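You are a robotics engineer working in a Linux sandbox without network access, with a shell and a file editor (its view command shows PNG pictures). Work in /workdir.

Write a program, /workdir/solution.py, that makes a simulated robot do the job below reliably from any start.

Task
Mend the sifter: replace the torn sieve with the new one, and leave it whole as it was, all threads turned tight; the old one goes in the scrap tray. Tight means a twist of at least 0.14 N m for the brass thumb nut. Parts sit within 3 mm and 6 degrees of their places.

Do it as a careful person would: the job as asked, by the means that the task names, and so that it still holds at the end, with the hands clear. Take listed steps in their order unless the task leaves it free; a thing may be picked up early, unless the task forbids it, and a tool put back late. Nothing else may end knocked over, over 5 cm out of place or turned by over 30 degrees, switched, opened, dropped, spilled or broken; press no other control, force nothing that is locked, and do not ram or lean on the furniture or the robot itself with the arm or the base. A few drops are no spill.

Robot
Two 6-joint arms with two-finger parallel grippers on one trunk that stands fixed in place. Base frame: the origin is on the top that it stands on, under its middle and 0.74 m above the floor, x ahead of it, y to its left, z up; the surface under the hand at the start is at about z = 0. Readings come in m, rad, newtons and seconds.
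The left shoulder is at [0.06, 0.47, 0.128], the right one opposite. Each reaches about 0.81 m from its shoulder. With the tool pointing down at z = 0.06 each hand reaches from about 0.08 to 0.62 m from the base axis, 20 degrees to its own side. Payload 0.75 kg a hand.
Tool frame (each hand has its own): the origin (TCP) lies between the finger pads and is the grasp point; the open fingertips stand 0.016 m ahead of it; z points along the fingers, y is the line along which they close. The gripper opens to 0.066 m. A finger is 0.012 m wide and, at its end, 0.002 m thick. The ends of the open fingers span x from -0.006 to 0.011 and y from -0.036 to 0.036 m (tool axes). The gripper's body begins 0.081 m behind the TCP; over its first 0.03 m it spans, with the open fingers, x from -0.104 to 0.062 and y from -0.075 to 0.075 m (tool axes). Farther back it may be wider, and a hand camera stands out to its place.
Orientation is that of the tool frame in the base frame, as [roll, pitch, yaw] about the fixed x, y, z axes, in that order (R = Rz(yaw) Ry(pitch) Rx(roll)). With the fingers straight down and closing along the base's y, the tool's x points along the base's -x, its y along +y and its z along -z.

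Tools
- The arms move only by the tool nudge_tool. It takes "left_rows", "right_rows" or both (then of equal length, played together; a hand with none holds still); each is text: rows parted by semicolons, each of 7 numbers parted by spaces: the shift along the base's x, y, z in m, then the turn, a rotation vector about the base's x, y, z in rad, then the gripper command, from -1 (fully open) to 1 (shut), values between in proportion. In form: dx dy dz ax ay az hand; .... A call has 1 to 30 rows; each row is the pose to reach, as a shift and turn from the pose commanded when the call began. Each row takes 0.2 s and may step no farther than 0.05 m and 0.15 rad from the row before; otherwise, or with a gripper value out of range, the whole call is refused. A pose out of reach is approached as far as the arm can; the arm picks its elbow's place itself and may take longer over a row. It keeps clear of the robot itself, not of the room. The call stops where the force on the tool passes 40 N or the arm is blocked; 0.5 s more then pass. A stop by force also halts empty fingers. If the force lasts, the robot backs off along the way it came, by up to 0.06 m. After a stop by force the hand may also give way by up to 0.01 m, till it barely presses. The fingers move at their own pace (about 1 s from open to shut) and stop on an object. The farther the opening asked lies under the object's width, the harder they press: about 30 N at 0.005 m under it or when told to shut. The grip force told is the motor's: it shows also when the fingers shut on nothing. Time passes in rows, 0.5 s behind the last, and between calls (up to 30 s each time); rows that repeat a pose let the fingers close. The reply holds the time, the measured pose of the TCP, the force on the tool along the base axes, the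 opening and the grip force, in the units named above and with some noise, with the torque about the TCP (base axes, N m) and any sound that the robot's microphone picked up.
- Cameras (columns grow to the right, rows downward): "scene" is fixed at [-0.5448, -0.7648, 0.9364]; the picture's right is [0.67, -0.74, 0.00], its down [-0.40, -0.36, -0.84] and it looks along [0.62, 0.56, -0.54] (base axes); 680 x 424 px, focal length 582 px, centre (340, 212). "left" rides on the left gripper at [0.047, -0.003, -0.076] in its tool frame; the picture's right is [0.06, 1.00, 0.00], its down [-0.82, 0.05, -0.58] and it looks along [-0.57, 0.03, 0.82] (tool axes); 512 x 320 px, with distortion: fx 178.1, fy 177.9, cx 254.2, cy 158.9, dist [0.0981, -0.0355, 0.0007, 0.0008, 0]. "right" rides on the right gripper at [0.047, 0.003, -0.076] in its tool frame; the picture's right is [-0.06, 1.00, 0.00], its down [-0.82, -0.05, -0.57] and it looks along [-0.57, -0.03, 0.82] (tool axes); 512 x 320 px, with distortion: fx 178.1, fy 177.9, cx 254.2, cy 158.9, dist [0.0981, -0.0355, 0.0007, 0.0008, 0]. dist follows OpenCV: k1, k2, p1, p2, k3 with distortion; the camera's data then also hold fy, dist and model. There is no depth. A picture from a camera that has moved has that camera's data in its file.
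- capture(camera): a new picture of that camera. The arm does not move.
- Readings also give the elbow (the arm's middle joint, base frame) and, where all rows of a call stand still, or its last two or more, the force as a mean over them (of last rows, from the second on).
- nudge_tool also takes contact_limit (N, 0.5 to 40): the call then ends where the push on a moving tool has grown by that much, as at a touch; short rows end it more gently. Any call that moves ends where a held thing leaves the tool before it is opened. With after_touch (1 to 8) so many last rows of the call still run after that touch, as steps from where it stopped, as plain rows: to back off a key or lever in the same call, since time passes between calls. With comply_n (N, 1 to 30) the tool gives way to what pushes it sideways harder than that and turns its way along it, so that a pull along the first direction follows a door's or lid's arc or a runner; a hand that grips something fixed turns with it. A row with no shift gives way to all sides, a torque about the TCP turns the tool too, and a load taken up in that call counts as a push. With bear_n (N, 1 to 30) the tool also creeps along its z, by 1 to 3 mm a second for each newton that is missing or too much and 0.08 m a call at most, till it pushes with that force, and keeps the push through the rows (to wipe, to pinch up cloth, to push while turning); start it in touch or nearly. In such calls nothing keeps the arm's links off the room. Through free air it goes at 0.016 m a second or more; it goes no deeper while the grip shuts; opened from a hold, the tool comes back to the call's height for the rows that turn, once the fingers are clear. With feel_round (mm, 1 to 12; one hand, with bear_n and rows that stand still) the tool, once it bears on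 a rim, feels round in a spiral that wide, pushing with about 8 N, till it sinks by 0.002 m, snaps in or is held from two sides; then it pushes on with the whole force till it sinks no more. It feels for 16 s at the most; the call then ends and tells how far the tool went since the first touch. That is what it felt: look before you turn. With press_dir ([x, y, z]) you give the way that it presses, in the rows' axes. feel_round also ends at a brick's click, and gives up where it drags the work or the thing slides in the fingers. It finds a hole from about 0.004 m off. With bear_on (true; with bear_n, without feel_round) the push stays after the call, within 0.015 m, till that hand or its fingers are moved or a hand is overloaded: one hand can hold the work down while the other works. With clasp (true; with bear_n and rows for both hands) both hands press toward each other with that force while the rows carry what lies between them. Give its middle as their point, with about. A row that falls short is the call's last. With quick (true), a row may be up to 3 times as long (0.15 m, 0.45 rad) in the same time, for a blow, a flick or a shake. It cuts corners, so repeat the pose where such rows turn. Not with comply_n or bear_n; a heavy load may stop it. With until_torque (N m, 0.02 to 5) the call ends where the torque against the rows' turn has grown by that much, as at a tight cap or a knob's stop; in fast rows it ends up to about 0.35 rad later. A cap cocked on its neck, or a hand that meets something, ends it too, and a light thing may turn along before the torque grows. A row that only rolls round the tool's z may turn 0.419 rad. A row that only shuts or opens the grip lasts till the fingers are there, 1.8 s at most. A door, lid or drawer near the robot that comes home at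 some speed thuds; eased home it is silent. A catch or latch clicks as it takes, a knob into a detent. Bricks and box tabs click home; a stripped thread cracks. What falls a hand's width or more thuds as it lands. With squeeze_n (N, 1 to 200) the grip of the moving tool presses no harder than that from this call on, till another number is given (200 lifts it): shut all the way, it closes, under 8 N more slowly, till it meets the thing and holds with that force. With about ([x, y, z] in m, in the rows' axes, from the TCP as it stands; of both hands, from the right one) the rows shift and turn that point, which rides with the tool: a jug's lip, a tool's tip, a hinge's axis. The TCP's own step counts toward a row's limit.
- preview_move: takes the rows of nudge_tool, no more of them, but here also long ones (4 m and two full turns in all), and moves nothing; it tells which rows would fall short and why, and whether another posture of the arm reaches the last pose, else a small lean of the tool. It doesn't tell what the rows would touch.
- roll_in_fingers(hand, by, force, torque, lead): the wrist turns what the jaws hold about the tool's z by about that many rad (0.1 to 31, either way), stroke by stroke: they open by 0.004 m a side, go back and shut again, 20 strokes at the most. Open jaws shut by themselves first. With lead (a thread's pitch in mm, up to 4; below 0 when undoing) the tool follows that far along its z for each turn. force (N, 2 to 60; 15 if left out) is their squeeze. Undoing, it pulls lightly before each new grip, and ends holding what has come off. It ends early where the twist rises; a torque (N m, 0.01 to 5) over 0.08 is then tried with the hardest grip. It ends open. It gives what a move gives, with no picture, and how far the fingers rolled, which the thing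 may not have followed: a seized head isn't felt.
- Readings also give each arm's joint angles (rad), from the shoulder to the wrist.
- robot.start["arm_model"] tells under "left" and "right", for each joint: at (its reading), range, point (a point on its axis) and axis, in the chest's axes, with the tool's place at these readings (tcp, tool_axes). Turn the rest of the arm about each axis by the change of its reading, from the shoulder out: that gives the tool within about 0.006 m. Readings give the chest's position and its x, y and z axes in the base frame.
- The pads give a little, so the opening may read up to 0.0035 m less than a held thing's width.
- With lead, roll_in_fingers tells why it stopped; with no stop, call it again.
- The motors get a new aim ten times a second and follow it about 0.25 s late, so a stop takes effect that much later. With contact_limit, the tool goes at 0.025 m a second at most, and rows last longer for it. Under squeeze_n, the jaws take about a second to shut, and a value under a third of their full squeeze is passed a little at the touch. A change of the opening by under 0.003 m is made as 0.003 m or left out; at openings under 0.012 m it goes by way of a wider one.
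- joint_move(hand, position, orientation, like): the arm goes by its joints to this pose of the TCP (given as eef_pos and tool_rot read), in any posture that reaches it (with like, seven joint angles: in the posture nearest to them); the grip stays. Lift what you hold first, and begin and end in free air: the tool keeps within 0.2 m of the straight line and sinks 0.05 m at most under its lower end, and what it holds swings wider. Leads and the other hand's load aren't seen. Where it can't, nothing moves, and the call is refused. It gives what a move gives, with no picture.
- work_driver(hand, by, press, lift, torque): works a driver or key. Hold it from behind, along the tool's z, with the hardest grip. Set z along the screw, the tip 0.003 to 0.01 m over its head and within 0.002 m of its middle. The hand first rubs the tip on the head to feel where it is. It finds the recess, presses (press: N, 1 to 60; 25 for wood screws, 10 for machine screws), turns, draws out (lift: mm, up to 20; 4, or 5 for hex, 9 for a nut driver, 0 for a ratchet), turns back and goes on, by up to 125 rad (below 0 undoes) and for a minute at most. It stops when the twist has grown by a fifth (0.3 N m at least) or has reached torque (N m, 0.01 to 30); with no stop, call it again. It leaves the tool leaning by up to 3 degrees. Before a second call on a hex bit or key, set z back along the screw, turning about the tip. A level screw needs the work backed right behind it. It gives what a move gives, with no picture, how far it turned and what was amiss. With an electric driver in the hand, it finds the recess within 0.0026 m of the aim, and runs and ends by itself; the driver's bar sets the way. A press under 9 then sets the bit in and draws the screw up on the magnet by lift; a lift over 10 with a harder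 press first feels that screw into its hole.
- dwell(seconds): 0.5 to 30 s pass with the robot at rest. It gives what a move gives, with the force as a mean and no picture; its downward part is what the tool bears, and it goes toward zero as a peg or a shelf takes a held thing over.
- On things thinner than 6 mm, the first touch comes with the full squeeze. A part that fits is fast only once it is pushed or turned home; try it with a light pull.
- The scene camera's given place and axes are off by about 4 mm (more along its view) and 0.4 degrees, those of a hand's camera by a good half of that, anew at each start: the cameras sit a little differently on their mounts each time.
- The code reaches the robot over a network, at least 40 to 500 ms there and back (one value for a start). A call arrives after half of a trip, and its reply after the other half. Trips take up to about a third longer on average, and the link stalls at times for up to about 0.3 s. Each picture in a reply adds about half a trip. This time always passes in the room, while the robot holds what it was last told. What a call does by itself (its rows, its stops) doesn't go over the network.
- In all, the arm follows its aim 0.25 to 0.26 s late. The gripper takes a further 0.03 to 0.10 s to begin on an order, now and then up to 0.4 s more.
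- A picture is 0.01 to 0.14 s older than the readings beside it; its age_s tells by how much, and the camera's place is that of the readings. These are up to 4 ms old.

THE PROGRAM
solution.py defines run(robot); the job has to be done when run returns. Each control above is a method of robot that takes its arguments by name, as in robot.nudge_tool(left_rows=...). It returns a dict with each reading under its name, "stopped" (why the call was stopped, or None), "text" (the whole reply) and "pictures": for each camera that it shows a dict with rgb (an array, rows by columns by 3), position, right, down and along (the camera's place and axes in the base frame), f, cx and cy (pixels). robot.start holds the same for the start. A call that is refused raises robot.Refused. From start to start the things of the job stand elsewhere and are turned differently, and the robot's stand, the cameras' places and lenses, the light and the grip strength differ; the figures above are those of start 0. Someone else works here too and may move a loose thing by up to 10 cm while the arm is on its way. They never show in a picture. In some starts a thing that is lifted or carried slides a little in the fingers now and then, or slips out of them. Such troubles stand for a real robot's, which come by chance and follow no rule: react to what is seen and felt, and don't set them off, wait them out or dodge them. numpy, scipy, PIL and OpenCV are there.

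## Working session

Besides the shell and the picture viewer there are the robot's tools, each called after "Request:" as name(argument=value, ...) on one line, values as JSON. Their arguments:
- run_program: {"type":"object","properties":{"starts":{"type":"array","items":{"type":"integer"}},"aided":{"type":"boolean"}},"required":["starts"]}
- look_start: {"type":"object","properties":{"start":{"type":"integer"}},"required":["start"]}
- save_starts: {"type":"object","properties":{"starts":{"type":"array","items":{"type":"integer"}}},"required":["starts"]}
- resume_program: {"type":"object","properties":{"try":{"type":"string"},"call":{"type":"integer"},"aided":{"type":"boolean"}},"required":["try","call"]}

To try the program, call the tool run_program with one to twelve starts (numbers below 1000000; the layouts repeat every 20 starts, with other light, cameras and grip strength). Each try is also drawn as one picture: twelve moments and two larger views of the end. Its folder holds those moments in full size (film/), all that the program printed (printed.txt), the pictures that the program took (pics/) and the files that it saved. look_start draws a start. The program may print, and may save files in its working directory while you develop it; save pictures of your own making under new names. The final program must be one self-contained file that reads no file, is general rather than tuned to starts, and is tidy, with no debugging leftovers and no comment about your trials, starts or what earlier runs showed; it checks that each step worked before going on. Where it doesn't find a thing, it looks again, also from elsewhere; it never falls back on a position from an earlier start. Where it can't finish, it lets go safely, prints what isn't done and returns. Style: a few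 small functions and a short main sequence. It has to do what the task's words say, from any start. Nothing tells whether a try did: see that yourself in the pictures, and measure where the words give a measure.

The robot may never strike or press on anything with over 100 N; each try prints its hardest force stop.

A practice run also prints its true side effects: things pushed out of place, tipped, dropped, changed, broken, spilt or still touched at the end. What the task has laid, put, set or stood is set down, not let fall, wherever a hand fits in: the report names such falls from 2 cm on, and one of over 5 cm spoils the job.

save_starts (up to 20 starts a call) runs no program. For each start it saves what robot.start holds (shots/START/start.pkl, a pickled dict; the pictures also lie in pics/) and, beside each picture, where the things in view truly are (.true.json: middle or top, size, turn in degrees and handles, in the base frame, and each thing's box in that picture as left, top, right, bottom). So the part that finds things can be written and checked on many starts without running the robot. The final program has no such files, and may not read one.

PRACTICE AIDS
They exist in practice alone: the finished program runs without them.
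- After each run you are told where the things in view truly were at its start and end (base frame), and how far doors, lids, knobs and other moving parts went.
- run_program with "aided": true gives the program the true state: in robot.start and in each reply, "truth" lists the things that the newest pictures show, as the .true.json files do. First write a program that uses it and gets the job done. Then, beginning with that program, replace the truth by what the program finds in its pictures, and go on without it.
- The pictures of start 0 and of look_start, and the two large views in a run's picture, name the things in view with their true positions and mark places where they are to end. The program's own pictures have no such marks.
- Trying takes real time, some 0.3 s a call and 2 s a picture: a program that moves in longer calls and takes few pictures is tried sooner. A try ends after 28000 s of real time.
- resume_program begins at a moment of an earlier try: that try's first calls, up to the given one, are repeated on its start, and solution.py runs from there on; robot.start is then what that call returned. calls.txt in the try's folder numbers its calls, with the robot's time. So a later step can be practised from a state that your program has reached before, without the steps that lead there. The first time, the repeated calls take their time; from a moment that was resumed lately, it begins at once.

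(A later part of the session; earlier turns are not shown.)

```bash
cd /workdir && sed -n 1,420p main.py
```

```text
"""Mends the sifter: nut and sweeper off, torn sieve into the tray, new sieve in, all put back."""
from collections import namedtuple
from contextlib import suppress
from dataclasses import dataclass

import cv2
import numpy as np
from scipy.optimize import minimize
from scipy.spatial.transform import Rotation as Rot

UP = np.array([0.0, 0.0, 1.0])
FLAT = np.array([1.0, 1.0, 0.0])
LEVEL = Rot.identity()
DOWN = Rot.from_euler("xyz", [np.pi, 0, np.pi])

EDGE, STEP, BAR = 0, 1, 2  # outline marks: any edge, dark-to-light edge, middle of a yellow bar
FIXED, FIRM, LOOSE, FREE = 1e8, 3e4, 1e3, 1e2  # how firmly a fit keeps the tilt that it was given

TIP = 0.0165  # fingertips ahead of the TCP
JOINTS = [0, 1, 3, 4, 5, 6]  # the readings that belong to real joints
PLAY = np.array([0.0035, 0.012, 0.007, 0.003, 0.003, 0.004])  # lag of each joint behind its command
SWING = 2.6  # the wrist rolls this far to each side
RIM_HEIGHT = 0.1046
POST = 0.0324  # top of the post above the rim
THREAD = 0.006  # rise of the nut until it is free
CARRY = 0.175  # height at which anything passes over the sifter
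TIGHT = 0.14  # the twist that the nut must have


class Stuck(Exception):
    """The job cannot go on."""


class Slipped(Exception):
    """The hand has lost its part, or did not get it."""


# ---------------------------------------------------------------- shapes

def unit(v):
    return v / (np.linalg.norm(v, axis=-1, keepdims=True) + 1e-12)


def apart(a, b):
    return np.linalg.norm((a - b) * FLAT, axis=-1)


def turn(angle):
    return Rot.from_rotvec(angle * UP)


def leaning(yaw, lean):
    """A hand whose fingers close level and lean from the vertical, the camera's side going down."""
    return turn(yaw) * Rot.from_euler("y", -lean) * DOWN


def yaw_of(rot):
    x = rot.apply([1.0, 0, 0])
    return np.arctan2(x[1], x[0])


def swing(a, b):
    """The least rotation that takes direction a to direction b."""
    axis = np.cross(a, b)
    return Rot.from_rotvec(unit(axis) * np.arctan2(np.linalg.norm(axis), a @ b))


def ramp(x, low, high):
    return np.clip(2 * (x - low) / (high - low) - 1, -1, 1)


def ring(radius, height, n=16, kind=EDGE, width=0.0):
    """Marks along a circle. A mark is a row: point, tangent, kind, and how far outside a second edge runs."""
    a = np.linspace(0, 2 * np.pi, n, endpoint=False)
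    c, s, one = np.cos(a), np.sin(a), np.ones(n)
    return np.c_[radius * c, radius * s, height * one, -s, c, 0 * one, kind * one, width * one]


def line(a, b, n, kind):
    return np.c_[np.linspace(a, b, n), np.tile(unit(b - a), (n, 1)), np.full(n, kind), np.zeros(n)]


def square(half, n=8):
    corners = np.array([[1, 1, 0], [-1, 1, 0], [-1, -1, 0], [1, -1, 0], [1, 1, 0]]) * half
    return np.vstack([line(a, b, n + 2, EDGE)[1:-1] for a, b in zip(corners, corners[1:])])


def spokes(degrees, inner, outer, height, n):
    ways = [np.array([np.cos(a), np.sin(a), 0]) for a in np.radians(degrees)]
    return np.vstack([line(inner * w + height * UP, outer * w + height * UP, n, BAR) for w in ways])


def barrel(radius, *heights):
    return np.vstack([ring(radius, height, 8 + int(800 * radius))[:, :3] for height in heights])


def block(degrees, radii, heights, thick):
    """Points of an upright slab that runs out from the axis."""
    grid = np.meshgrid(np.linspace(*radii, 2 + int(np.ptp(radii) / 0.012)), [-thick / 2, thick / 2], heights)
    return turn(np.radians(degrees)).apply(np.stack(grid, -1).reshape(-1, 3))


def finger(width, side):
    """Corners of a finger's silhouette in the tool frame."""
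    corners = [[0.0129, 0.0088, -0.0035], [0.0089, 0, TIP], [-0.0014, 0, TIP], [-0.0117, 0.0026, -0.0135]]
    return (np.array(corners) + [0, width / 2, 0]) * [1, side, 1]


def clearance(points, pos, rot):
    """How far a hand that closes on a hub at this pose keeps from these points; negative if it meets one."""
    x, y, z = rot.inv().apply(points - pos).T
    back, y = TIP - z, np.abs(y)
    fingers = np.max([-back, -0.002 - 0.35 * back - x, x - 0.009 - 0.2 * back, 0.013 - y, y - 0.023 - 0.44 * back], 0)
    housing = np.max([z + 0.081, -0.104 - x, x - 0.07, y - 0.075], 0)
    return np.minimum(fingers, housing).min()


@dataclass(eq=False)
class Part:
    """A thing of the job. Its origin is the middle of the top of its hub or rim."""
    name: str
    radius: float
    foot: float  # its lowest point below the origin
    paint: list  # (tone, weight, marks): what it looks like from afar, the hub's colour first
    bulk: np.ndarray  # points that the hand has to keep clear of
    outline: np.ndarray = None  # its edges, for measuring from near
    pieces: list = ()  # its yellow body as convex pieces, for finding it when it has fallen over
    hub: float = 0.0  # length of its hub
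    seat: float = 0.0  # its origin above the rim when it sits on the post
    grip: float = 0.0  # how far the fingertips reach below the origin
    period: float = 0.0  # the turn in degrees after which it looks the same; 0 if it is round
    hover: tuple = (0.06, 0.02)  # the fingertips' heights above the origin for measuring it
    goal: str = ""  # where it has to end
    done: bool = False
    on_post: bool = False
    pos: np.ndarray = None
    rot: Rot = LEVEL
    heading: float = 0.0  # how it was turned on the post, None until that is seen
    rest: np.ndarray = None  # where it may be stood

    @property
    def wide(self):
        """Whether it hides the sifter's rim when held over it."""
        return self.radius > 0.065

    @property
    def points(self):
        return self.pos + self.rot.apply(self.bulk)


Fit = namedtuple("Fit", "merit share pos rot")  # share: the part of the marks that agree with the picture
Things = namedtuple("Things", "stand tray nut sweeper torn new")


def make_things():
    def hole(radius):
        return [("light", 0.4, ring(radius + 0.003, 0, 8)), ("light", -0.4, ring(radius - 0.002, 0, 8))]

    sieve = np.vstack([ring(0.014, 0, 40), ring(0.0053, 0, 16), ring(0.0665, -0.0345, 160, width=-0.0055)])
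    bars = np.vstack([spokes([90], 0.02, 0.042, -0.009, 10), spokes([30, 150, 270], 0.038, 0.055, -0.047, 10)])
    disc = np.vstack([barrel(0.014, 0, -0.02), barrel(0.0665, -0.0345)])
    pieces = [barrel(0.014, 0, -0.02), block(90, (0.012, 0.06), (-0.0115, -0.0065), 0.009)]
    for way in (30, 150, 270):
        pieces += [block(way, (0.012, 0.0295), (-0.0185, -0.0135), 0.005),
                   block(way, (0.0245, 0.0295), (-0.016, -0.028, -0.04), 0.005),
                   block(way, (0.02, 0.06), (-0.04, -0.054), 0.003)]
    stand = Part("sifter", 0.082, RIM_HEIGHT,
                 [("light", 0.8, ring(0.072, 0, 32)), ("light", -0.8, ring(0.066, 0, 32)),
                  ("grey", 0.4, ring(0.072, 0, 32)), ("grey", -0.2, ring(0.078, 0, 32)),
                  ("grey", -0.1, ring(0.088, 0))],
                 np.vstack([barrel(0.07, 0, -0.015, -0.03), barrel(0.08, -0.05, -0.07, -0.09),
                            barrel(0.014, 0, -0.015, -0.03), barrel(0.004, 0.01, 0.02, POST)]),
                 ring(0.0699, 0, 200, STEP, 0.0038), hover=(0.1, 0.06))
    tray = Part("scrap tray", 0.13, 0.03,
                [("red", 0.3, square(0.08)), ("red", 0.3, square(0.09)), ("red", -0.2, square(0.095)),
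                 ("red", -0.2, square(0.11))],
                square(0.091, 30)[:, :3], period=90, hover=(0.17,))
    nut = Part("thumb nut", 0.014, 0.014,
               [("brass", 0.5, ring(0.01, 0)), ("grey", -0.3, ring(0.023, 0)), ("brass", -0.2, ring(0.023, 0)),
                *hole(0.0032)],
               barrel(0.014, 0, -0.014),
               np.vstack([ring(0.014, 0, 60), ring(0.0032, 0, 20), ring(0.014, -0.014, 60)]),
               [barrel(0.014, 0, -0.014)],
               hub=0.014, seat=0.0344, grip=0.0095, on_post=True, goal="back on the post and tight")
    sweeper = Part("sweeper", 0.062, 0.054,
                   [("yellow", 0.2, ring(0.01, 0, 8)), ("yellow", 0.2, bars[:10:2]), ("yellow", 0.3, bars[10::3]),
                    ("grey", -0.2, ring(0.07, -0.05, 8)), *hole(0.0055)],
                   np.vstack([*pieces, block(90, (0.049, 0.061), (0.004, 0.014), 0.012)]),
                   np.vstack([ring(0.014, 0, 60), ring(0.0055, 0, 24), bars]), pieces,
                   hub=0.02, seat=0.0194, grip=0.011, period=360, heading=None, on_post=True,
                   goal="back on the new sieve")
    torn = Part("torn sieve", 0.0665, 0.04,
                [("grey", -0.1, ring(0.01, 0)), ("pale", 0.9, ring(0.054, -0.035, 24)),
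                 ("pale", -0.9, ring(0.072, -0.035, 24)), *hole(0.0053)],
                disc, sieve, hub=0.04, seat=-0.0006, grip=0.02, on_post=True, goal="in the scrap tray")
    new = Part("new sieve", 0.0665, 0.04,
               [("blue", 0.4, ring(0.01, 0)), ("grey", 0.3, ring(0.06, -0.035, 24)),
                ("grey", -0.3, ring(0.074, -0.035, 24))],
               disc, sieve, hub=0.04, seat=-0.0006, grip=0.02, goal="in the sifter")
    return Things(stand, tray, nut, sweeper, torn, new)


# ---------------------------------------------------------------- pictures

class View:
    """A hand camera's picture, taken from `place` with the picture's axes as columns of `axes`."""

    def __init__(self, picture, place, axes):
        self.place, self.axes, self.lens = place, axes, picture["dist"]
        self.focal = np.array([picture["f"], picture["fy"]])
        self.centre = np.array([picture["cx"], picture["cy"]])
        self.rgb = cv2.GaussianBlur(np.asarray(picture["rgb"], np.float32), (0, 0), 0.7)
        self.clear = np.pad(np.ones(np.subtract(self.rgb.shape[:2], 4), np.float32), 2)
        r, g, b = np.moveaxis(np.log(self.rgb + 10), 2, 0)
        self.tone = {"yellow": ramp(g - b, 0.42, 0.7), "red": ramp(r - g, 0.33, 0.48), "blue": ramp(b - r, 0.2, 0.5),
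                     "grey": ramp(np.hypot(r - g, g - b - 0.03), 0.27, 0.15), "pale": ramp(r - b, 0.7, 0.0), "light": g}
        self.tone["brass"] = np.maximum(self.tone["yellow"], ramp(self.rgb[..., 1], 210, 240))

    def project(self, points):
        x, y, z = np.moveaxis((points - self.place) @ self.axes, -1, 0)
        x, y = x / np.maximum(z, 1e-3), y / np.maximum(z, 1e-3)
        r = np.minimum(x * x + y * y, 2.6)
        k1, k2, p1, p2, k3 = self.lens
        gain = 1 + r * (k1 + r * (k2 + r * k3))
        return np.stack([x * gain + 2 * p1 * x * y + p2 * (r + 2 * x * x),
                         y * gain + p1 * (r + 2 * y * y) + 2 * p2 * x * y], -1) * self.focal + self.centre

    @staticmethod
    def sample(image, pixels):
        return cv2.remap(image, pixels.astype(np.float32), None, cv2.INTER_LINEAR)

    def seen(self, pixels):
        return self.sample(self.clear, pixels[None])[0] > 0.99

    def hide(self, polygon):
        polygon = np.clip(polygon, -2000, 2000).round().astype(np.int32)
        cv2.fillPoly(self.clear, [polygon], 0)
        cv2.polylines(self.clear, [polygon], True, 0, 4)

    def hide_body(self, points):
        self.hide(cv2.convexHull(self.project(points).astype(np.float32)))

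    def search(self, paint, around, half, rots):
        """Best score, place and rotation for a paint within a level square."""
        span = np.linspace(-half, half, 1 + 2 * min(round(half / 0.002), 80 if len(rots) == 1 else 36))
        grid = around + np.stack(np.meshgrid(span, span, [0.0]), -1).reshape(-1, 3)
        tones = {tone: np.dstack([self.tone[tone] * self.clear, self.clear]) for tone, _, _ in paint}
        found = []
        for rot in rots:
            score, shown = 0, 1
            for tone, weight, marks in paint:
                total, share = self.sample(tones[tone], self.project(grid[:, None] + rot.apply(marks[:, :3]))).mean(1).T
                score, shown = score + weight * total / (share + 1e-6), np.minimum(shown, share)
            score = score * np.clip(shown / 0.3 - 0.7, 0, 1)
            found.append((score.max(), grid[score.argmax()], rot))
        return max(found, key=lambda f: f[0])

    def trace(self, outline, pos, rot, reach):
        """Looks for each mark within `reach` pixels across its line."""
        points, tangents, bars = pos + rot.apply(outline[:, :3]), rot.apply(outline[:, 3:6]), outline[:, 6] == BAR
        pixels = self.project(points)
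        second = self.project(points + np.cross(tangents, rot.apply(UP)) * outline[:, 7:])
        normals = unit(self.project(points + 1e-4 * tangents) - pixels)[:, ::-1] * [-1, 1]
        steps = np.arange(-reach, reach + 0.01, 0.25)
        across = normals[:, None] * steps[:, None]

        def rise(start):
            middle, half = start[:, None] + across, normals[:, None] / 2
            return self.sample(self.rgb, middle + half) - self.sample(self.rgb, middle - half)

        own, other = rise(pixels), rise(second)
        own = np.where(outline[:, 6:7] == STEP, np.maximum(own.mean(2), 0), np.sqrt(np.mean(own ** 2, 2)))
        other = np.where(outline[:, 7:] == 0, own, np.sqrt(np.mean(other ** 2, 2)))
        strength = (np.sqrt(own) + np.sqrt(other)) ** 2 / 4
        if bars.any():
            yellow = cv2.GaussianBlur(self.tone["yellow"], (0, 0), 2.5)
            strength[bars] = 20 * self.sample(yellow, pixels[bars, None] + across[bars]) + 15
        best = np.argmax(strength * (1 - 0.4 * ~bars[:, None] * (steps / reach) ** 2), 1)
        peak = strength[np.arange(len(best)), best]
        weight = (np.abs(steps - steps[best, None]) < 1.3) * np.maximum(strength - 0.6 * peak[:, None], 0)
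        found = pixels + normals * (weight @ steps / (weight.sum(1) + 1e-9))[:, None]
        visible = self.seen(pixels) & self.seen(second)
        ok = visible & self.seen(found) & (peak > 2) & (best > 0) & (best < len(steps) - 1)
        return found, normals, peak, visible, ok

    def fit(self, outline, pos, rot, stiff, reaches=(6, 4, 3, 2)):
        """Fits an outline to the picture, starting from a pose."""
        eye = rot.inv().apply(self.place - pos)
        at_top = outline[:, :3] + (eye - outline[:, :3]) * outline[:, 2:3] / (outline[:, 2:3] - eye[2])
        behind_hub = (outline[:, 2] < -0.008) & (apart(at_top, 0) < 0.0155)
        outline = outline[~behind_hub]
        prior, x = np.array([100, 100, 100, stiff, stiff, FREE if BAR in outline[:, 6] else FIXED]), np.zeros(6)

        def pose(x):
            return pos + x[:3], rot * Rot.from_rotvec(x[3:])

        def miss(x):
            p, r = pose(x)
            return np.sum((self.project(p + r.apply(outline[ok, :3])) - found[ok]) * normals[ok], 1)

        for reach in reaches:
            found, normals, peak, visible, ok = self.trace(outline, *pose(x), reach)
            if ok.sum() < 12:
                return Fit(0.0, 0.0, pos, rot)
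            for _ in range(4):
                m = miss(x)
                jac = np.stack([(miss(x + d) - m) / 1e-5 for d in np.eye(6) * 1e-5], 1)
                trusted = jac.T / (1 + (m / (0.2 * reach)) ** 2)
                x = x - np.linalg.solve(trusted @ jac + np.diag(prior), trusted @ m + prior * x)
        agree = (np.abs(miss(x)) < 0.7) / max(visible.sum(), len(outline) / 5)
        return Fit(agree @ np.sqrt(peak[ok]), agree.sum(), *pose(x))

    def best_fit(self, outline, guesses, stiff):
        return max((self.fit(outline, pos, rot, stiff) for pos, rot in guesses), key=lambda fit: fit.merit)

    def overlap(self, pieces):
        """How much more of the silhouette of these convex pieces is yellow than not, and its size, in pixels."""
        silhouette = np.zeros(self.clear.shape, np.uint8)
        pixels = (8 * self.project(np.vstack(pieces))).astype(np.int32)
        for corners in np.split(pixels, np.cumsum([len(piece) for piece in pieces[:-1]], dtype=int)):
            cv2.fillConvexPoly(silhouette, cv2.convexHull(corners), 1, shift=3)
        inside = np.flatnonzero(silhouette.view(bool))
        return self.tone["yellow"].take(inside) @ self.clear.take(inside), len(inside)

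    def along_ray(self, pos, heights):
        """Points that look like `pos` but lie higher or lower."""
        ray = (self.place - pos) / (self.place - pos)[2]
        return [pos + ray * height for height in heights]


def fit_body(views, part, pos, rot, step, tries):
    """Shifts and turns a part until its silhouette covers the most yellow in these views."""
    middle = part.bulk.mean(0)

    def pose(x):
        turned = rot * Rot.from_rotvec(x[3:] / part.radius)
        return pos + x[:3] + rot.apply(middle) - turned.apply(middle), turned

    def cover(x):
        shift, turned = pose(x)
        pieces = [shift + piece @ turned.as_matrix().T for piece in part.pieces]
        return np.sum([view.overlap(pieces) for view in views], 0)

    options = {"initial_simplex": step * np.eye(7, 6, -1), "maxfev": tries}
    best = minimize(lambda x: -cover(x)[0], np.zeros(6), method="Nelder-Mead", options=options).x
    yellow, area = cover(best)
    return Fit(yellow, yellow / (area + 1), *pose(best))


def search_body(views, part, low, high):
    """The best fit of a part in any attitude, starting from the most yellow spots within a box."""
    rng = np.random.default_rng(0)
    spots = rng.uniform(low, high, (30000, 1, 3))
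    blurred = [cv2.GaussianBlur(view.tone["yellow"] * view.clear, (0, 0), 120 * part.radius) for view in views]
    yellow = sum(view.sample(image, view.project(spots))[:, 0] for view, image in zip(views, blurred))
    starts = zip(spots[np.argsort(-yellow)[:50].repeat(30), 0], Rot.random(1500, random_state=rng))
    fits = [fit_body(views, part, spot - rot.apply(part.bulk.mean(0)), rot, 0, 1) for spot, rot in starts]
    for keep, thirds, step, tries in ((80, 1, 0.012, 80), (8, 3, 0.008, 200), (3, 1, 0.003, 300)):
        fits = [fit_body(views, part, fit.pos, fit.rot * turn(k * 2 * np.pi / 3), step, tries)
                for fit in sorted(fits, key=lambda fit: -fit.merit)[:keep] for k in range(thirds)]
    return max(fits, key=lambda fit: fit.merit)


# ---------------------------------------------------------------- arms

class Arm:
    """One arm. Poses are its readings, with the lean of the readings against the true vertical taken out."""

    def __init__(self, robot, side):
        self.robot, self.side, self.sign = robot, side, 1 if side == "left" else -1
        self.model, self.chest = robot.start["arm_model"][side], np.array(robot.start["chest position"])
        self.note(robot.start)
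        self.shoulder = np.array([0.06, 0.47 * self.sign, 0.128])
        self.camera = np.array([0.047, -0.003 * self.sign, -0.075])
        self.hand = -1.0
        self.aim = -UP  # commanded direction of the fingers
        self.slack = np.zeros(6)  # how far each joint's command leads the joint
        self.tilt = LEVEL  # correction of the readings
        self.floor = 0.0  # height of the table in the readings
        self.load = None  # the held part; `hold` is its pose in the tool frame
        self.hold = None

    def note(self, reply):
        def reading(name):
            return np.array(reply[f"{self.side}_{name}"])
        self.pos, self.read = reading("eef_pos"), Rot.from_euler("xyz", reading("tool_rot"))
        self.joints, self.width = reading("joint angles")[JOINTS], float(reading("width"))
        self.reply = reply  #dbg

    @property
    def rot(self):
        return self.tilt * self.read

    def forward(self, joints):
        """Place, rotation and Jacobian of the tool at these joint angles."""
        at, points, axes = (np.array(self.model[key])[JOINTS] for key in ("at", "point", "axis"))
        rot, shift = LEVEL, self.chest
        for i, angle in enumerate(joints - at):
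            axes[i], points[i] = rot.apply(unit(axes[i])), rot.apply(points[i]) + shift
            joint = Rot.from_rotvec(axes[i] * angle)
            rot, shift = joint * rot, joint.apply(shift - points[i]) + points[i]
        pos = rot.apply(self.model["tcp"]) + shift
        return pos, rot, np.vstack([np.cross(axes, pos - points).T, axes.T])

    def jacobian_after(self, step):
        joints = self.joints.copy()
        pos, rot, jac = self.forward(joints)
        goal, goal_rot = pos + step[:3], Rot.from_rotvec(step[3:]) * rot
        for _ in range(12):
            rest = np.r_[goal - pos, (goal_rot * rot.inv()).as_rotvec()]
            joints += np.clip(np.linalg.solve(jac.T @ jac + 1e-4 * np.eye(6), jac.T @ rest), -0.3, 0.3)
            pos, rot, jac = self.forward(joints)
        return jac

    def attitude(self, *places, yaw=0.0):
        """Fingers down and camera to the outside, leaning just enough to reach all these places."""
        for lean in np.arange(0, 0.75, 0.05):
            wrist = 0.2 * np.array([0, self.sign * np.sin(lean), np.cos(lean)])
            if all(np.linalg.norm(place + wrist - self.shoulder) < 0.58 for place in places):
                break
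```

```bash
cd /workdir && sed -n 420,760p main.py
```

```text
                break
        return leaning(yaw - self.sign * np.pi / 2, lean)

    def written(self, rows):
        return {f"{self.side}_rows": ";".join(" ".join(f"{v:.5f}" for v in [*row, self.hand]) for row in rows)}

    def send(self, rows, **options):
        """Plays rows; gives the reason if they were stopped."""
        sag = self.aim - self.read.apply(UP)
        reply = self.robot.nudge_tool(**self.written(rows), **options)
        self.note(reply)
        self.aim = Rot.from_rotvec(rows[-1][3:]).apply(self.aim)
        if reply["stopped"]: log("    stopped:", reply["stopped"], self.pos * 1e3, reply[self.side + "_wrist_force"])  #dbg
        stopped = reply["stopped"] or ""
        if "now the measured one" in stopped or self.aim @ self.read.apply(UP) < np.cos(0.06):
            self.aim, self.slack = unit(self.read.apply(UP) + sag), np.zeros(6)
        if self.load and self.width < 0.018:
            raise Slipped
        return stopped

    def gap(self, pos, rot):
        return np.r_[pos - self.pos, (self.tilt.inv() * rot * self.read.inv()).as_rotvec()]

    def reaches(self, rot, *places):
        reply = self.robot.preview_move(**self.written([self.gap(pos, rot) for pos in places]))
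        return "fall short" not in reply["text"]

    def move(self, pos, rot=None, pace=0.03, **options):
        """Moves in a straight line, allowing for the lag of joints that turn round."""
        gap = self.gap(pos, self.rot if rot is None else rot)
        jac = self.jacobian_after(gap)
        change = np.linalg.lstsq(jac, gap, rcond=None)[0]
        moving = np.abs(change) > [0.002, 0.003, 0.004, 0.004, 0.004, 0.006]
        take = moving * (0.8 * PLAY * np.sign(change) - self.slack)
        self.slack += take
        n = int(np.clip(np.ceil(max(np.linalg.norm(gap[:3]) / pace, np.linalg.norm(gap[3:]) / 0.11)), 1, 29))
        return self.send([gap * min(k / n, 1) + jac @ take for k in range(1, n + 2)], **options)

    def trim(self, goal, within, point=np.zeros(3)):
        """Brings a point of the tool over a place with the wrist alone, which has the least lag."""
        for _ in range(5):
            off = (goal - self.pos - self.rot.apply(point))[:2]
            if np.linalg.norm(off) < within:
                break
            wrist = self.forward(self.joints)[2][:, 3:5]
            change = np.linalg.solve((wrist[:3] + np.cross(wrist[3:].T, self.rot.apply(point)).T)[:2], off)
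            take = (np.abs(change) > 0.001) * (0.002 * np.sign(change) - self.slack[3:5])
            self.slack[3:5] += take
            self.send([wrist @ np.clip(0.8 * change + take, -0.03, 0.03)] * 2)
        log("    trimmed", (goal - self.pos - self.rot.apply(point)) * 1e3)  #dbg

    def settle(self, pos, rot, within):
        """Closes in on a pose."""
        for _ in range(4):
            gap = self.gap(pos, rot)
            if np.linalg.norm(gap[:2]) < 0.0015 and abs(gap[2]) < 0.0015 and np.linalg.norm(gap[3:]) < 0.012:
                break
            self.move(pos, rot)
        self.trim(pos, within)

    def travel(self, pos, rot, height=0.2):
        """Goes to a pose, crossing over no lower than `height`."""
        if apart(pos, self.pos) > 0.04 or (rot * self.rot.inv()).magnitude() > 0.8:
            if self.pos[2] < height - 0.01:
                self.move(self.pos * FLAT + height * UP, self.rot if self.load else self.attitude(self.pos * FLAT + height * UP))
            if pos[2] < height - 0.01:
                self.move(pos * FLAT + height * UP, rot)
        self.move(pos, rot)

    def go_home(self):
        self.travel(np.array([0.2, 0.3 * self.sign, 0.3]), DOWN, 0.22)

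    def wound(self):
        """How far the wrist is rolled from its middle, about the fingers' direction."""
        return self.joints[5] * np.sign(self.forward(self.joints)[2][3:, 5] @ self.aim)

    def roll(self, angle, pace=0.41, **options):
        n = int(np.ceil(abs(angle) / pace)) or 1
        return self.send([np.r_[0, 0, 0, self.aim * angle * k / n] for k in range(1, n + 1)], **options)

    def wind(self, to):
        """Rolls the open hand to a wrist angle. A wobble shows how far `aim` was off, and corrects it."""
        before, angle = self.read.apply(UP), to - self.wound()
        self.roll(angle)
        wobble = self.read.apply(UP) - before
        log("  wobble", wobble * 1e3, "%.1f" % angle)  #dbg
        if abs(angle) > 1.5 and np.linalg.norm(wobble) > 0.017:
            self.aim = unit(self.aim + (wobble - np.cross(self.aim, wobble) / np.tan(angle / 2)) / 2)

    def open(self, width):
        self.load, self.hand = None, 1 - 2 * width / 0.066
        self.send([np.zeros(6)] * 2)

    def let_go(self, rise):
        self.open(0.05)
        self.move(self.pos + rise * UP, pace=0.012)

    def shut(self, force):
        """Shuts the fingers on a nut or hub."""
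        self.hand = 1.0
        self.send([np.zeros(6)] * 2, squeeze_n=force)
        if not 0.02 < self.width < 0.032:
            raise Slipped

    def take(self, part, pos, rot):
        self.settle(pos, rot, 0.001)
        self.shut(20)
        self.load, self.hold = part, (self.rot.inv().apply(part.pos - self.pos), self.rot.inv() * part.rot)

    def snap(self):
        picture = self.robot.capture(camera=self.side)["pictures"][self.side]
        axes = self.tilt * Rot.from_matrix(np.array([picture["right"], picture["down"], picture["along"]]).T)
        return View(picture, self.pos + self.rot.apply(self.camera), axes.as_matrix())

    def look(self):
        """A view with the fingers masked."""
        view = self.snap()
        for side in (1, -1):
            back, a, b, heel = view.project(self.pos + self.rot.apply(finger(self.width, side)))
            back, heel, far = a + 2.6 * (back - a), b + 6 * (heel - b), [900 * side, 0]
            view.hide(np.array([back + far, back, a, b, heel, heel + far]))
        return view

    def calibrate(self):
        """Finds where the camera sits on the hand from the outline of the fingertips; tells whether it did."""
        view, outline = self.snap(), []
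        for side in (1, -1):
            corners = finger(self.width, side)[::side]
            outline += [line(a, b, n, STEP)[2:-1] for a, b, n in zip(corners, corners[1:], (24, 12, 24))]
        shifts = [self.rot.apply([x, y, 0]) for x in np.linspace(-0.008, 0.008, 5) for y in np.linspace(-0.008, 0.008, 5)]
        _, share, pos, _ = view.best_fit(np.vstack(outline), [(self.pos + shift, self.rot) for shift in shifts], FIXED)
        if share > 0.6:
            self.camera = self.camera - self.rot.inv().apply(pos - self.pos)
        log("camera", self.side, self.camera * 1e3, "%.2f" % share)  #dbg
        return share > 0.6

    def carrying(self, pos, rot):
        """The tool pose that puts the held part at this pose."""
        tool = rot * self.hold[1].inv()
        return pos - tool.apply(self.hold[0]), tool

    def look_at_load(self):
        """Measures how the part lies in the fingers; gives the view with the part masked."""
        view, part = self.look(), self.load
        pos, rot = self.pos + self.rot.apply(self.hold[0]), self.rot * self.hold[1]
        fit = view.fit(part.outline, pos, rot, LOOSE, (4, 3, 2))
        if fit.share < 0.7:
            pivot = self.pos + self.rot.apply([0.003, 0, 0.01])
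            turns = [Rot.from_rotvec(self.rot.apply([0, angle, 0])) for angle in (0, -0.15, 0.15, -0.35, 0.35)]
            guesses = [(pivot + t.apply(pos - pivot) + dz * UP, t * rot) for t in turns for dz in (0, -0.004, -0.008, 0.004)]
            fit = view.best_fit(part.outline, guesses, LOOSE)
        if fit.share > 0.45:
            pos, rot = fit.pos, fit.rot
            self.hold = self.rot.inv().apply(pos - self.pos), self.rot.inv() * rot
        log("  held", part.name, "q %.2f" % fit.share, self.hold[0] * 1e3, rot.as_rotvec(degrees=True), "w %.4f" % self.width)  #dbg
        part.pos = pos
        view.hide_body(pos + rot.apply(part.outline[part.outline[:, 6] != BAR, :3]))
        return view


# ---------------------------------------------------------------- finding things

def rotations(part, step):
    return [turn(a) for a in np.radians(np.arange(-part.period / 2, part.period / 2, step))] or [LEVEL]


def glimpse(arm, part, stand, around, half):
    """Looks for a thing standing on the table within `half` of a place; gives the view if it is there."""
    view = arm.look()
    if part is not stand:
        view.hide_body(stand.pos + np.vstack([ring(0.082, -RIM_HEIGHT), ring(0.075, 0), ring(0.06, 0.035)])[:, :3])
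    floors = (0, -0.008, 0.008) if arm.tilt is LEVEL else (arm.floor,)
    score, pos, rot = max((view.search(part.paint, around * FLAT + (floor + part.foot) * UP, half, rotations(part, 5))
                           for floor in floors), key=lambda found: found[0])
    log("  glimpse", part.name, "s %.2f" % score, pos * 1e3, "%.0f" % np.degrees(yaw_of(rot)))  #dbg
    if score > 0.45:
        part.pos, part.rot = pos, rot
        return view


def measure(view, part, stiff, *hints):
    """Refines the pose of a thing from near; tells whether its outline is there."""
    places = [*view.along_ray(part.pos, (0, -0.007, 0.007)), *hints]
    fit = view.best_fit(part.outline, [(place, part.rot) for place in places], stiff)
    again = view.best_fit(part.outline, [(fit.pos + step, part.rot) for step in ring(0.004, 0, 4)[:, :3]], stiff)
    _, share, pos, rot = max(fit, again, key=lambda fit: fit.merit)
    log("  measure", part.name, "q %.2f" % share, pos * 1e3, rot.as_rotvec(degrees=True))  #dbg
    found = share > 0.55 and abs(pos[2] - part.pos[2]) < 0.018
    if found:
        part.pos, part.rot = pos, rot
    return found


def level(arm, stand):
    """Takes the sifter's measured axis as the true vertical."""
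    fix = swing(stand.rot.apply(UP), UP)
    arm.tilt = fix * arm.tilt
    stand.pos, stand.rot = arm.pos + fix.apply(stand.pos - arm.pos), LEVEL
    arm.floor = stand.pos[2] - RIM_HEIGHT
    log("  level", arm.side, stand.pos * 1e3, arm.tilt.as_rotvec(degrees=True))  #dbg


def close_in(arm, part, stand, heights):
    """Lowers the open hand over a thing, measuring it at each height; tells whether it stayed in sight."""
    for height in heights:
        over = part.pos * FLAT + (arm.floor + part.foot + TIP + height) * UP
        arm.travel(over, arm.attitude(over, yaw=yaw_of(part.rot)))
        before = part.pos
        view = glimpse(arm, part, stand, before, 0.04)
        if not view or part.outline is not None and not measure(view, part, FREE if part is stand else FIRM, before):
            return False
        if part is stand:
            level(arm, stand)
    return True


def vantages(arm, part):
    """Hand poses to look from, each with the square to search: near the last known place first, then all over."""
    if part.pos is not None:
        for out, height in ((0.4 * part.radius, 0.23), (0.11, 0.26), (-0.07, 0.26)):
            pos = part.pos * FLAT + [0, out * arm.sign, height]
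            yield pos, arm.attitude(pos), part.pos, 0.14
    for x, y in ((0.24, 0.13), (0.1, 0.22), (0.3, 0.3), (0.18, 0.06)):
        yield np.array([x, y * arm.sign, 0.29]), DOWN, np.array([0.22, 0.12 * arm.sign, 0]), 0.26


def find(arm, part, stand):
    """Finds a thing that stands on the table, and ends with the hand over it."""
    is_near = part.pos is not None and apart(part.pos, arm.pos) < 0.03 and arm.pos[2] < part.foot + part.hover[0] + TIP
    if is_near and close_in(arm, part, stand, part.hover[-1:]):
        return
    known = part.pos
    for pos, rot, around, half in 2 * list(vantages(arm, part)):
        arm.travel(pos, rot)
        if glimpse(arm, part, stand, around, half) and close_in(arm, part, stand, part.hover):
            return
    part.pos = known
    raise Stuck(f"the {part.name} was not found")


def look_past(arm, part, things):
    """A view with the other yellow part masked."""
    view, other = arm.look(), things.sweeper if part is things.nut else things.nut
    view.hide_body((things.stand if other.on_post else other).points)
    return view


def seek_fallen(arm, part, things, around):
    """Looks from four sides for a part in any attitude near a place; gives the views if it is there."""
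    views, around = [], around * FLAT + arm.floor * UP
    for x, out in ((0.07, 0.02), (0, 0.08), (-0.07, 0.02), (0, -0.01)):
        pos = around + [x, out * arm.sign, 0.225]
        arm.travel(pos, arm.attitude(pos))
        views.append(look_past(arm, part, things))
    front = things.stand.pos[0] + 0.1  # the leaflet stands beyond
    high = np.minimum(around + [0.13, 0.13, 0.16], [front, 1, 1])
    _, share, pos, rot = search_body(views, part, around - 0.13 * FLAT, high)
    log("  fallen", part.name, "q %.2f" % share, pos * 1e3, "axis", rot.apply(UP))  #dbg
    if share > 0.45 and pos[0] < front and pos[2] > arm.floor - 0.01:
        if not part.period and rot.apply(UP)[2] < 0:
            pos, rot = pos - rot.apply(part.hub * UP), rot * DOWN
        part.pos, part.rot = pos, rot
        return views


def seen_on_post(view, part, stand):
    """Whether a part sits on the post; if so, notes its pose."""
    seat = stand.pos + part.seat * UP
    rot = view.search(part.paint, seat, 0, rotations(part, 3))[2]
    _, share, pos, rot = view.best_fit(part.outline, [(seat + dz * UP, rot) for dz in (0, 0.003, 0.006, 0.012, 0.02)], FIRM)
    score = view.search(part.paint[:1], pos, 0, [rot])[0]
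    log("  on post?", part.name, "q %.2f s %.2f" % (share, score), (pos - seat) * 1e3, "%.1f" % np.degrees(yaw_of(rot)))  #dbg
    part.on_post = share > 0.45 and score > 0 and apart(pos, seat) < 0.003 and pos[2] > seat[2] - 0.004
    if part.on_post:
        part.pos, part.rot = stand.pos * FLAT + pos[2] * UP, rot
    return part.on_post


# ---------------------------------------------------------------- handling

def grip_point(part, rot):
    """Where the TCP is when a hand turned like this holds the part by its hub."""
    return part.pos - part.rot.apply(part.grip / 2 * UP) - rot.apply([0.003, 0, TIP - part.grip / 2])


def obstacles(arm, part, things):
    table = np.mgrid[-0.1:0.5:0.015, -0.45:0.45:0.015, 0:1].reshape(3, -1).T + arm.floor * UP
    return np.vstack([table, *(thing.points for thing in things if thing is not part and thing.pos is not None)])


def choose(arm, options, points, rise):
    """Of (cost, pos, rot) options for the hand, a cheap one that is clear of the points and in reach."""
    ranked = sorted(options, key=lambda option: 0.004 * option[0] - min(clearance(points, *option[1:]), 0.008))
    for cost, pos, rot in ranked[:150]:
        if arm.reaches(rot, pos + rise * UP, pos):
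            log("  chose %.2f" % cost, "clear %.1f" % (1e3 * clearance(points, pos, rot)), pos * 1e3, "z", rot.apply(UP), "x", rot.apply([1, 0, 0]), "of %d" % len(options))  #dbg
            return pos, rot
    raise Stuck("a part lies out of reach")


def choose_grip(arm, part, things, grips, rise):
    """Of (cost, rot) grips, one that keeps clear of the other things and of the part's own limbs."""
    points = np.vstack([obstacles(arm, part, things), part.points[apart(part.bulk, 0) > 0.015]])
    return choose(arm, [(cost, grip_point(part, rot), rot) for cost, rot in grips], points, rise)


def pick(arm, part, things):
    """Takes an upright part by its hub and lifts it high enough to pass over the sifter."""
    stand, raised = things.stand, arm.floor + CARRY + part.foot
    ends = [place * FLAT + (raised - part.grip + TIP) * UP for place in (part.pos, stand.pos)]
    rot = arm.attitude(*ends, yaw=yaw_of(part.rot))
    if not part.on_post:
        part.rest = part.pos - (arm.floor + part.foot) * UP
        if not part.wide:
            _, rot = choose_grip(arm, part, things, [(abs(a), turn(a) * rot) for a in np.linspace(-1.2, 1.2, 13)], 0.03)
    pos = grip_point(part, rot)
    lift = pos - part.pos[2] * UP
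    log("pick", part.name, arm.side, pos * 1e3)  #dbg
    arm.move(pos + (part.grip + 0.008) * UP, rot)
    arm.move(pos + 0.001 * UP, rot, pace=0.008)
    arm.take(part, pos, rot)
    arm.look_at_load()
    off_post = lift + (stand.pos[2] + POST + part.hub + 0.004) * UP
    if part.on_post and all(arm.move(off_post, rot, pace=0.005, contact_limit=limit) for limit in (14, 18, 22)):
        raise Slipped
    arm.move(lift + raised * UP, rot, pace=0.015)
    part.on_post = False
    arm.look_at_load()


def pick_fallen(arm, part, things, views):
    """Takes a tilted part by its hub, as nearly along its axis as the room allows, and lifts it clear."""
    grips = []
    for yaw in np.arange(0, 2 * np.pi, 0.2):
        for slant in np.arange(-1.95, 2, 0.15):
            rot = part.rot * leaning(yaw, slant)
            lean, roundabout = np.arccos(-rot.apply(UP)[2]), (rot * arm.attitude().inv()).magnitude()
            if lean < 1:
                grips.append((0.5 * lean + 0.3 * roundabout + 0.3 * abs(slant) + 2 * max(abs(slant) - 1, 0), rot))
    rise = arm.floor + CARRY - part.points[:, 2].min()
    pos, rot = choose_grip(arm, part, things, grips, rise)
```

```bash
cd /workdir && sed -n 760,1100p main.py
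```

```text
    pos, rot = choose_grip(arm, part, things, grips, rise)
    arm.travel(pos - rot.apply(0.08 * UP), rot, arm.pos[2])
    arm.open(0.042)
    arm.move(pos - rot.apply(0.035 * UP), rot, pace=0.012)
    near = look_past(arm, part, things)
    _, share, part.pos, part.rot = fit_body([near, near, *views[::2]], part, part.pos, part.rot, 0.003, 300)
    log("  near q %.2f" % share, part.pos * 1e3, "axis", part.rot.apply(UP))  #dbg
    pos = grip_point(part, rot)
    arm.settle(pos - rot.apply(0.025 * UP), rot, 0.0015)
    arm.move(pos, rot, pace=0.005, contact_limit=12)
    arm.take(part, pos, rot)
    arm.move(pos + rise * UP, rot, pace=0.01)


def stand_up(arm, part, things):
    """Takes a part that is held aslant to its resting place, and leans the hand until it will stand there."""
    arm.move(part.rest * FLAT + arm.pos[2] * UP)
    origin, held = arm.hold
    slant, options = np.arctan2(*-held.apply(UP)[::2]), []
    for yaw in np.arange(0, 2 * np.pi, 0.25):
        for most in (1.15, 0.95, 0.75):
            rot = leaning(yaw, np.clip(slant, -most, most))
            lowest = (rot * held).apply(part.bulk)[:, 2].min()
            pos = part.rest * FLAT + (arm.floor - lowest) * UP - rot.apply(origin)
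            turned = abs(yaw_of(rot * held)) if part.period else (rot * arm.rot.inv()).magnitude()
            options.append((3 * max(abs(slant) - most, 0) + 0.2 * turned, pos, rot))
    pos, rot = choose(arm, options, obstacles(arm, part, things), 0.1)
    arm.move(pos + 0.1 * UP, rot)
    arm.move(pos + 0.02 * UP, rot, pace=0.015)
    arm.move(pos - 0.003 * UP, rot, pace=0.005, contact_limit=8)
    part.pos, part.rot = pos, LEVEL
    arm.let_go(0.1)


def lower(arm, part, pos):
    """Lowers the held part gently, the mouth of its bore kept over `pos`; tells whether it got down there."""
    for limit in (8, 13):
        arm.trim(pos, 0.0005, arm.hold[0] - arm.hold[1].apply(part.hub * UP))
        drop = (arm.pos + arm.rot.apply(arm.hold[0]) - pos)[2]
        arm.move(arm.pos - (drop + 0.002) * UP, pace=0.005, contact_limit=limit)
        arm.look_at_load()
        log("  lowered", limit, (part.pos - pos) * 1e3, arm.reply[arm.side + "_wrist_force"])  #dbg
        if part.pos[2] - pos[2] < 0.003:
            return True
    return False


def set_down(arm, part):
    """Stands the held part at its resting place."""
    pos = part.rest + (arm.floor + part.foot) * UP
    arm.travel(*arm.carrying(pos + 0.05 * UP, LEVEL), arm.pos[2])
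    arm.look_at_load()
    arm.move(*arm.carrying(pos + 0.015 * UP, LEVEL), pace=0.012)
    lower(arm, part, pos)
    part.rot = LEVEL
    arm.let_go(part.grip + 0.01)


def choose_rests(arm, things):
    """Gives nut and sweeper the two places on this arm's side of the table that leave the most room."""
    spots = np.array([[x, y * arm.sign, 0] for x in np.arange(0.06, 0.36, 0.01) for y in np.arange(0.13, 0.245, 0.01)])
    taken = [(np.zeros(3), 0.085), (arm.shoulder, 0.12), (things.stand.pos, 0.105)]  # with room for the hand
    taken += [(thing.pos, thing.radius) for thing in things if thing.pos is not None]
    room = np.min([apart(spots, pos) - radius - things.sweeper.radius for pos, radius in taken], 0)
    between = apart(spots[:, None], spots) - things.sweeper.radius - 2 * things.nut.radius
    both = np.minimum(np.minimum.outer(room, room + 0.015), between).clip(max=0.014)
    liking = np.add.outer(-spots[:, 0], 4 * np.abs(spots[:, 1]) - spots[:, 0])  # both near, the nut outermost
    best = np.unravel_index(np.argmax(both + 0.02 * liking), both.shape)
    things.sweeper.rest, things.nut.rest = spots[list(best)]
    log("rests", things.sweeper.rest * 1e3, things.nut.rest * 1e3, "%.3f" % both[best])  #dbg


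def sight_post(arm, part, stand):
    """Holds a part over the sifter, a sieve to one side as it hides the rim; tells whether the sifter is still there."""
    over = stand.pos * FLAT + [-0.08 * part.wide, 0, arm.floor + CARRY + part.foot]
    arm.move(*arm.carrying(over, turn(part.heading)))
    known = stand.pos
    still_there = measure(arm.look_at_load(), stand, FIXED) and apart(stand.pos, known) < 0.008
    stand.pos = known
    return still_there


def slide_on(arm, part, stand, height):
    """Lowers the held part in stages over the post, to `height` above the rim; tells whether it went on."""
    top = POST + part.hub
    arm.move(*arm.carrying(stand.pos * FLAT + part.pos[2] * UP, turn(part.heading)))
    arm.settle(*arm.carrying(stand.pos + (top + 0.022) * UP, turn(part.heading)), 0.003)
    for stage in sorted({top + 0.006, max(top - 0.006, height), height}, reverse=True):
        view = arm.look_at_load()
        if not part.wide:
            measure(view, stand, FIXED)
        if not lower(arm, part, stand.pos + stage * UP):
            arm.send([np.zeros(6)] * 2, bear_n=6, feel_round=3, press_dir=[0, 0, -1])
            log("  felt", arm.reply["text"][-100:].replace("\n", " "))  #dbg
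            arm.look_at_load()
            if part.pos[2] - stand.pos[2] - stage > 0.003 and not lower(arm, part, stand.pos + stage * UP):
                return False
    return True


def mount(arm, part, stand, height):
    """Puts the held part on the post; what will not go on is stood back, and the sifter measured afresh."""
    for _ in range(2):
        if not sight_post(arm, part, stand):
            break
        if slide_on(arm, part, stand, height):
            part.on_post = True
            return arm.let_go(part.grip + 0.01)
        arm.move(arm.pos + (arm.floor + CARRY + part.foot - part.pos[2]) * UP, pace=0.008)
    set_down(arm, part)
    find(arm, stand, stand)


# ---------------------------------------------------------------- the thread

def reach_nut(arm, nut):
    arm.open(0.042)
    arm.settle(nut.pos + (TIP + 0.008) * UP, arm.attitude(), 0.002)
    arm.move(nut.pos + (TIP - nut.grip + 0.001) * UP, arm.attitude(), pace=0.008)


def grip_nut(arm, nut, stand, wound, force):
    """Winds the wrist to `wound` and takes the nut on the post's axis; gives the nut's height above its seat."""
    arm.wind(wound)
    view = arm.look()
    if not (measure(view, stand, FIXED) and seen_on_post(view, nut, stand)):
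        raise Slipped
    arm.settle(nut.pos + (TIP - nut.grip) * UP, swing(arm.rot.apply(UP), -UP) * arm.rot, 0.001)
    arm.shut(force)
    return nut.pos[2] - stand.pos[2] - nut.seat


def leave_nut(arm):
    arm.wind(0)
    arm.let_go(0.025)


def unscrew(arm, nut, stand):
    """Turns the nut back until it has risen to the end of its thread, and two strokes more."""
    reach_nut(arm, nut)
    near_end = 0
    for stroke in range(18):
        rise = grip_nut(arm, nut, stand, SWING, 30 if stroke == 0 else 18)
        arm.roll(-2 * SWING)
        log("  undo", stroke, "rise %.1f" % (rise * 1e3), "w %.4f" % arm.width, arm.reply[arm.side + "_wrist_torque"], arm.reply[arm.side + "_wrist_force"])  #dbg
        arm.open(0.042)
        near_end += rise > THREAD - 0.0013
        if near_end == 3:
            return leave_nut(arm)
    raise Stuck("the thumb nut does not come loose")


def screw_on(arm, nut, stand):
    """Runs the nut down until it meets its seat, then turns it slowly with a hard grip until it is tight."""
    reach_nut(arm, nut)
    met = False
    for stroke in range(20):
        low = grip_nut(arm, nut, stand, -SWING, 30 if met else 16) < 0.0015
        if met and low:
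            met, tight = False, "torque" in arm.roll(0.7, pace=0.06, until_torque=1.5 * TIGHT)
        else:
            met, tight = "torque" in arm.roll(2 * SWING, pace=0.2 if low else 0.41, until_torque=0.1), False
        log("  screw", stroke, met, tight, "wound %.2f" % arm.wound(), "w %.4f" % arm.width, arm.reply[arm.side + "_wrist_torque"], arm.reply[arm.side + "_wrist_force"])  #dbg
        arm.open(0.042)
        if tight:
            return leave_nut(arm)
    raise Stuck("the thumb nut does not run down")


# ---------------------------------------------------------------- the job

def recover(arm, part, things):
    """Seeks a part that has fallen, on its way between sifter and resting place, and stands it up."""
    sifter = things.stand.pos
    for around in sorted([sifter, (sifter + part.rest) / 2, part.rest], key=lambda place: apart(place, part.pos)):
        if around is sifter and things.sweeper.on_post:
            persist(take_off, arm, things.sweeper, things)
        views = seek_fallen(arm, part, things, around)
        if views:
            pick_fallen(arm, part, things, views)
            return stand_up(arm, part, things)
    raise Stuck(f"the {part.name} was not found")


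def locate(arm, part, things):
    """Finds a part on the post, if it may be there, or else standing on the table."""
    stand = things.stand
    if part.on_post or apart(part.pos, stand.pos) < stand.radius:
        for _ in range(2):
            find(arm, stand, stand)
            if seen_on_post(arm.look(), part, stand):
                return
        part.pos = stand.pos
    for _ in range(3 if part.pieces else 0):
        with suppress(Stuck):
            return find(arm, part, stand)
        recover(arm, part, things)
    find(arm, part, stand)


# Each of the next three steps looks where its part is, and either finds its work done or has one go at it.

def take_off(arm, part, things):
    locate(arm, part, things)
    if not part.on_post:
        return True
    if part.heading is None:
        part.heading = yaw_of(part.rot)
    if part is things.nut:
        unscrew(arm, part, things.stand)
        locate(arm, part, things)
    pick(arm, part, things)
    set_down(arm, part)


def scrap(arm, part, things):
    find(arm, things.tray, things.stand)
    locate(arm, part, things)
    if apart(part.pos, things.tray.pos) < 0.02:
        return True
    pick(arm, part, things)
    part.rest = things.tray.pos * FLAT + 0.004 * UP
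    set_down(arm, part)


def put_on(arm, part, things):
    stand = things.stand
    locate(arm, part, things)
    if part is things.nut and not things.sweeper.done:
        return persist(put_on, arm, things.sweeper, things)
    if part is things.nut and part.on_post:
        screw_on(arm, part, stand)
        return True
    askew = abs(yaw_of(part.rot * turn(-part.heading)))
    if part.on_post and abs(part.pos[2] - stand.pos[2] - part.seat) < 0.003 and askew < np.radians(3):
        return True
    pick(arm, part, things)
    mount(arm, part, stand, part.seat + THREAD * (part is things.nut))


def persist(step, arm, part, things):
    """Repeats a step until it finds its work done. A lost part is sought along the hand's last way."""
    log("STEP", step.__name__, part.name)  #dbg
    part.done = False
    for _ in range(8):
        try:
            if step(arm, part, things):
                part.done = step is not take_off
                return
        except Slipped:
            log("SLIPPED", part.name, arm.pos * 1e3)  #dbg
            part.pos = (part.pos + arm.pos) / 2
            arm.let_go(0.03)
    raise Stuck(f"the {part.name} could not be brought to its place")


def get_ready(arm):
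    arm.go_home()
    for step in ([-0.06, 0, -0.06], [0, -0.08 * arm.sign, 0], [0.06, 0, 0]):
        if arm.calibrate():
            return arm.open(0.05)
        arm.move(arm.pos + step, DOWN)
    raise Stuck(f"the {arm.side} camera does not show the fingers")


def mend(left, right, things):
    stand, tray, nut, sweeper, torn, new = things
    get_ready(right)
    get_ready(left)
    find(left, stand, stand)
    find(left, new, stand)
    near, working = left if stand.pos[1] > 0.005 else right, left
    for step, arm, part in ((take_off, near, nut), (take_off, near, sweeper), (scrap, right, torn),
                            (put_on, left, new), (put_on, near, sweeper), (put_on, near, nut)):
        if arm is not working:
            working.go_home()
            working = arm
            find(arm, stand, stand)
        if nut.rest is None:
            if arm is right:
                find(arm, tray, stand)
            choose_rests(arm, things)
        persist(step, arm, part, things)


def withdraw(arm):
    """Stands down what the hand still holds, and takes the hand clear."""
    if arm.load:
        with suppress(Slipped):
            arm.move(arm.pos * FLAT + 0.22 * UP, pace=0.01)
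            set_down(arm, arm.load)
    arm.open(0.05)
    arm.go_home()


def run(robot):
    arms, things = (Arm(robot, "left"), Arm(robot, "right")), make_things()
    try:
        mend(*arms, things)
    except (Stuck, robot.Refused) as reason:
        print("Stopped:", reason)
    for arm in arms:
        with suppress(robot.Refused):
            withdraw(arm)
    for part in things:
        if part.goal and not part.done:
            print(f"Not done: the {part.name} is not {part.goal}")
```

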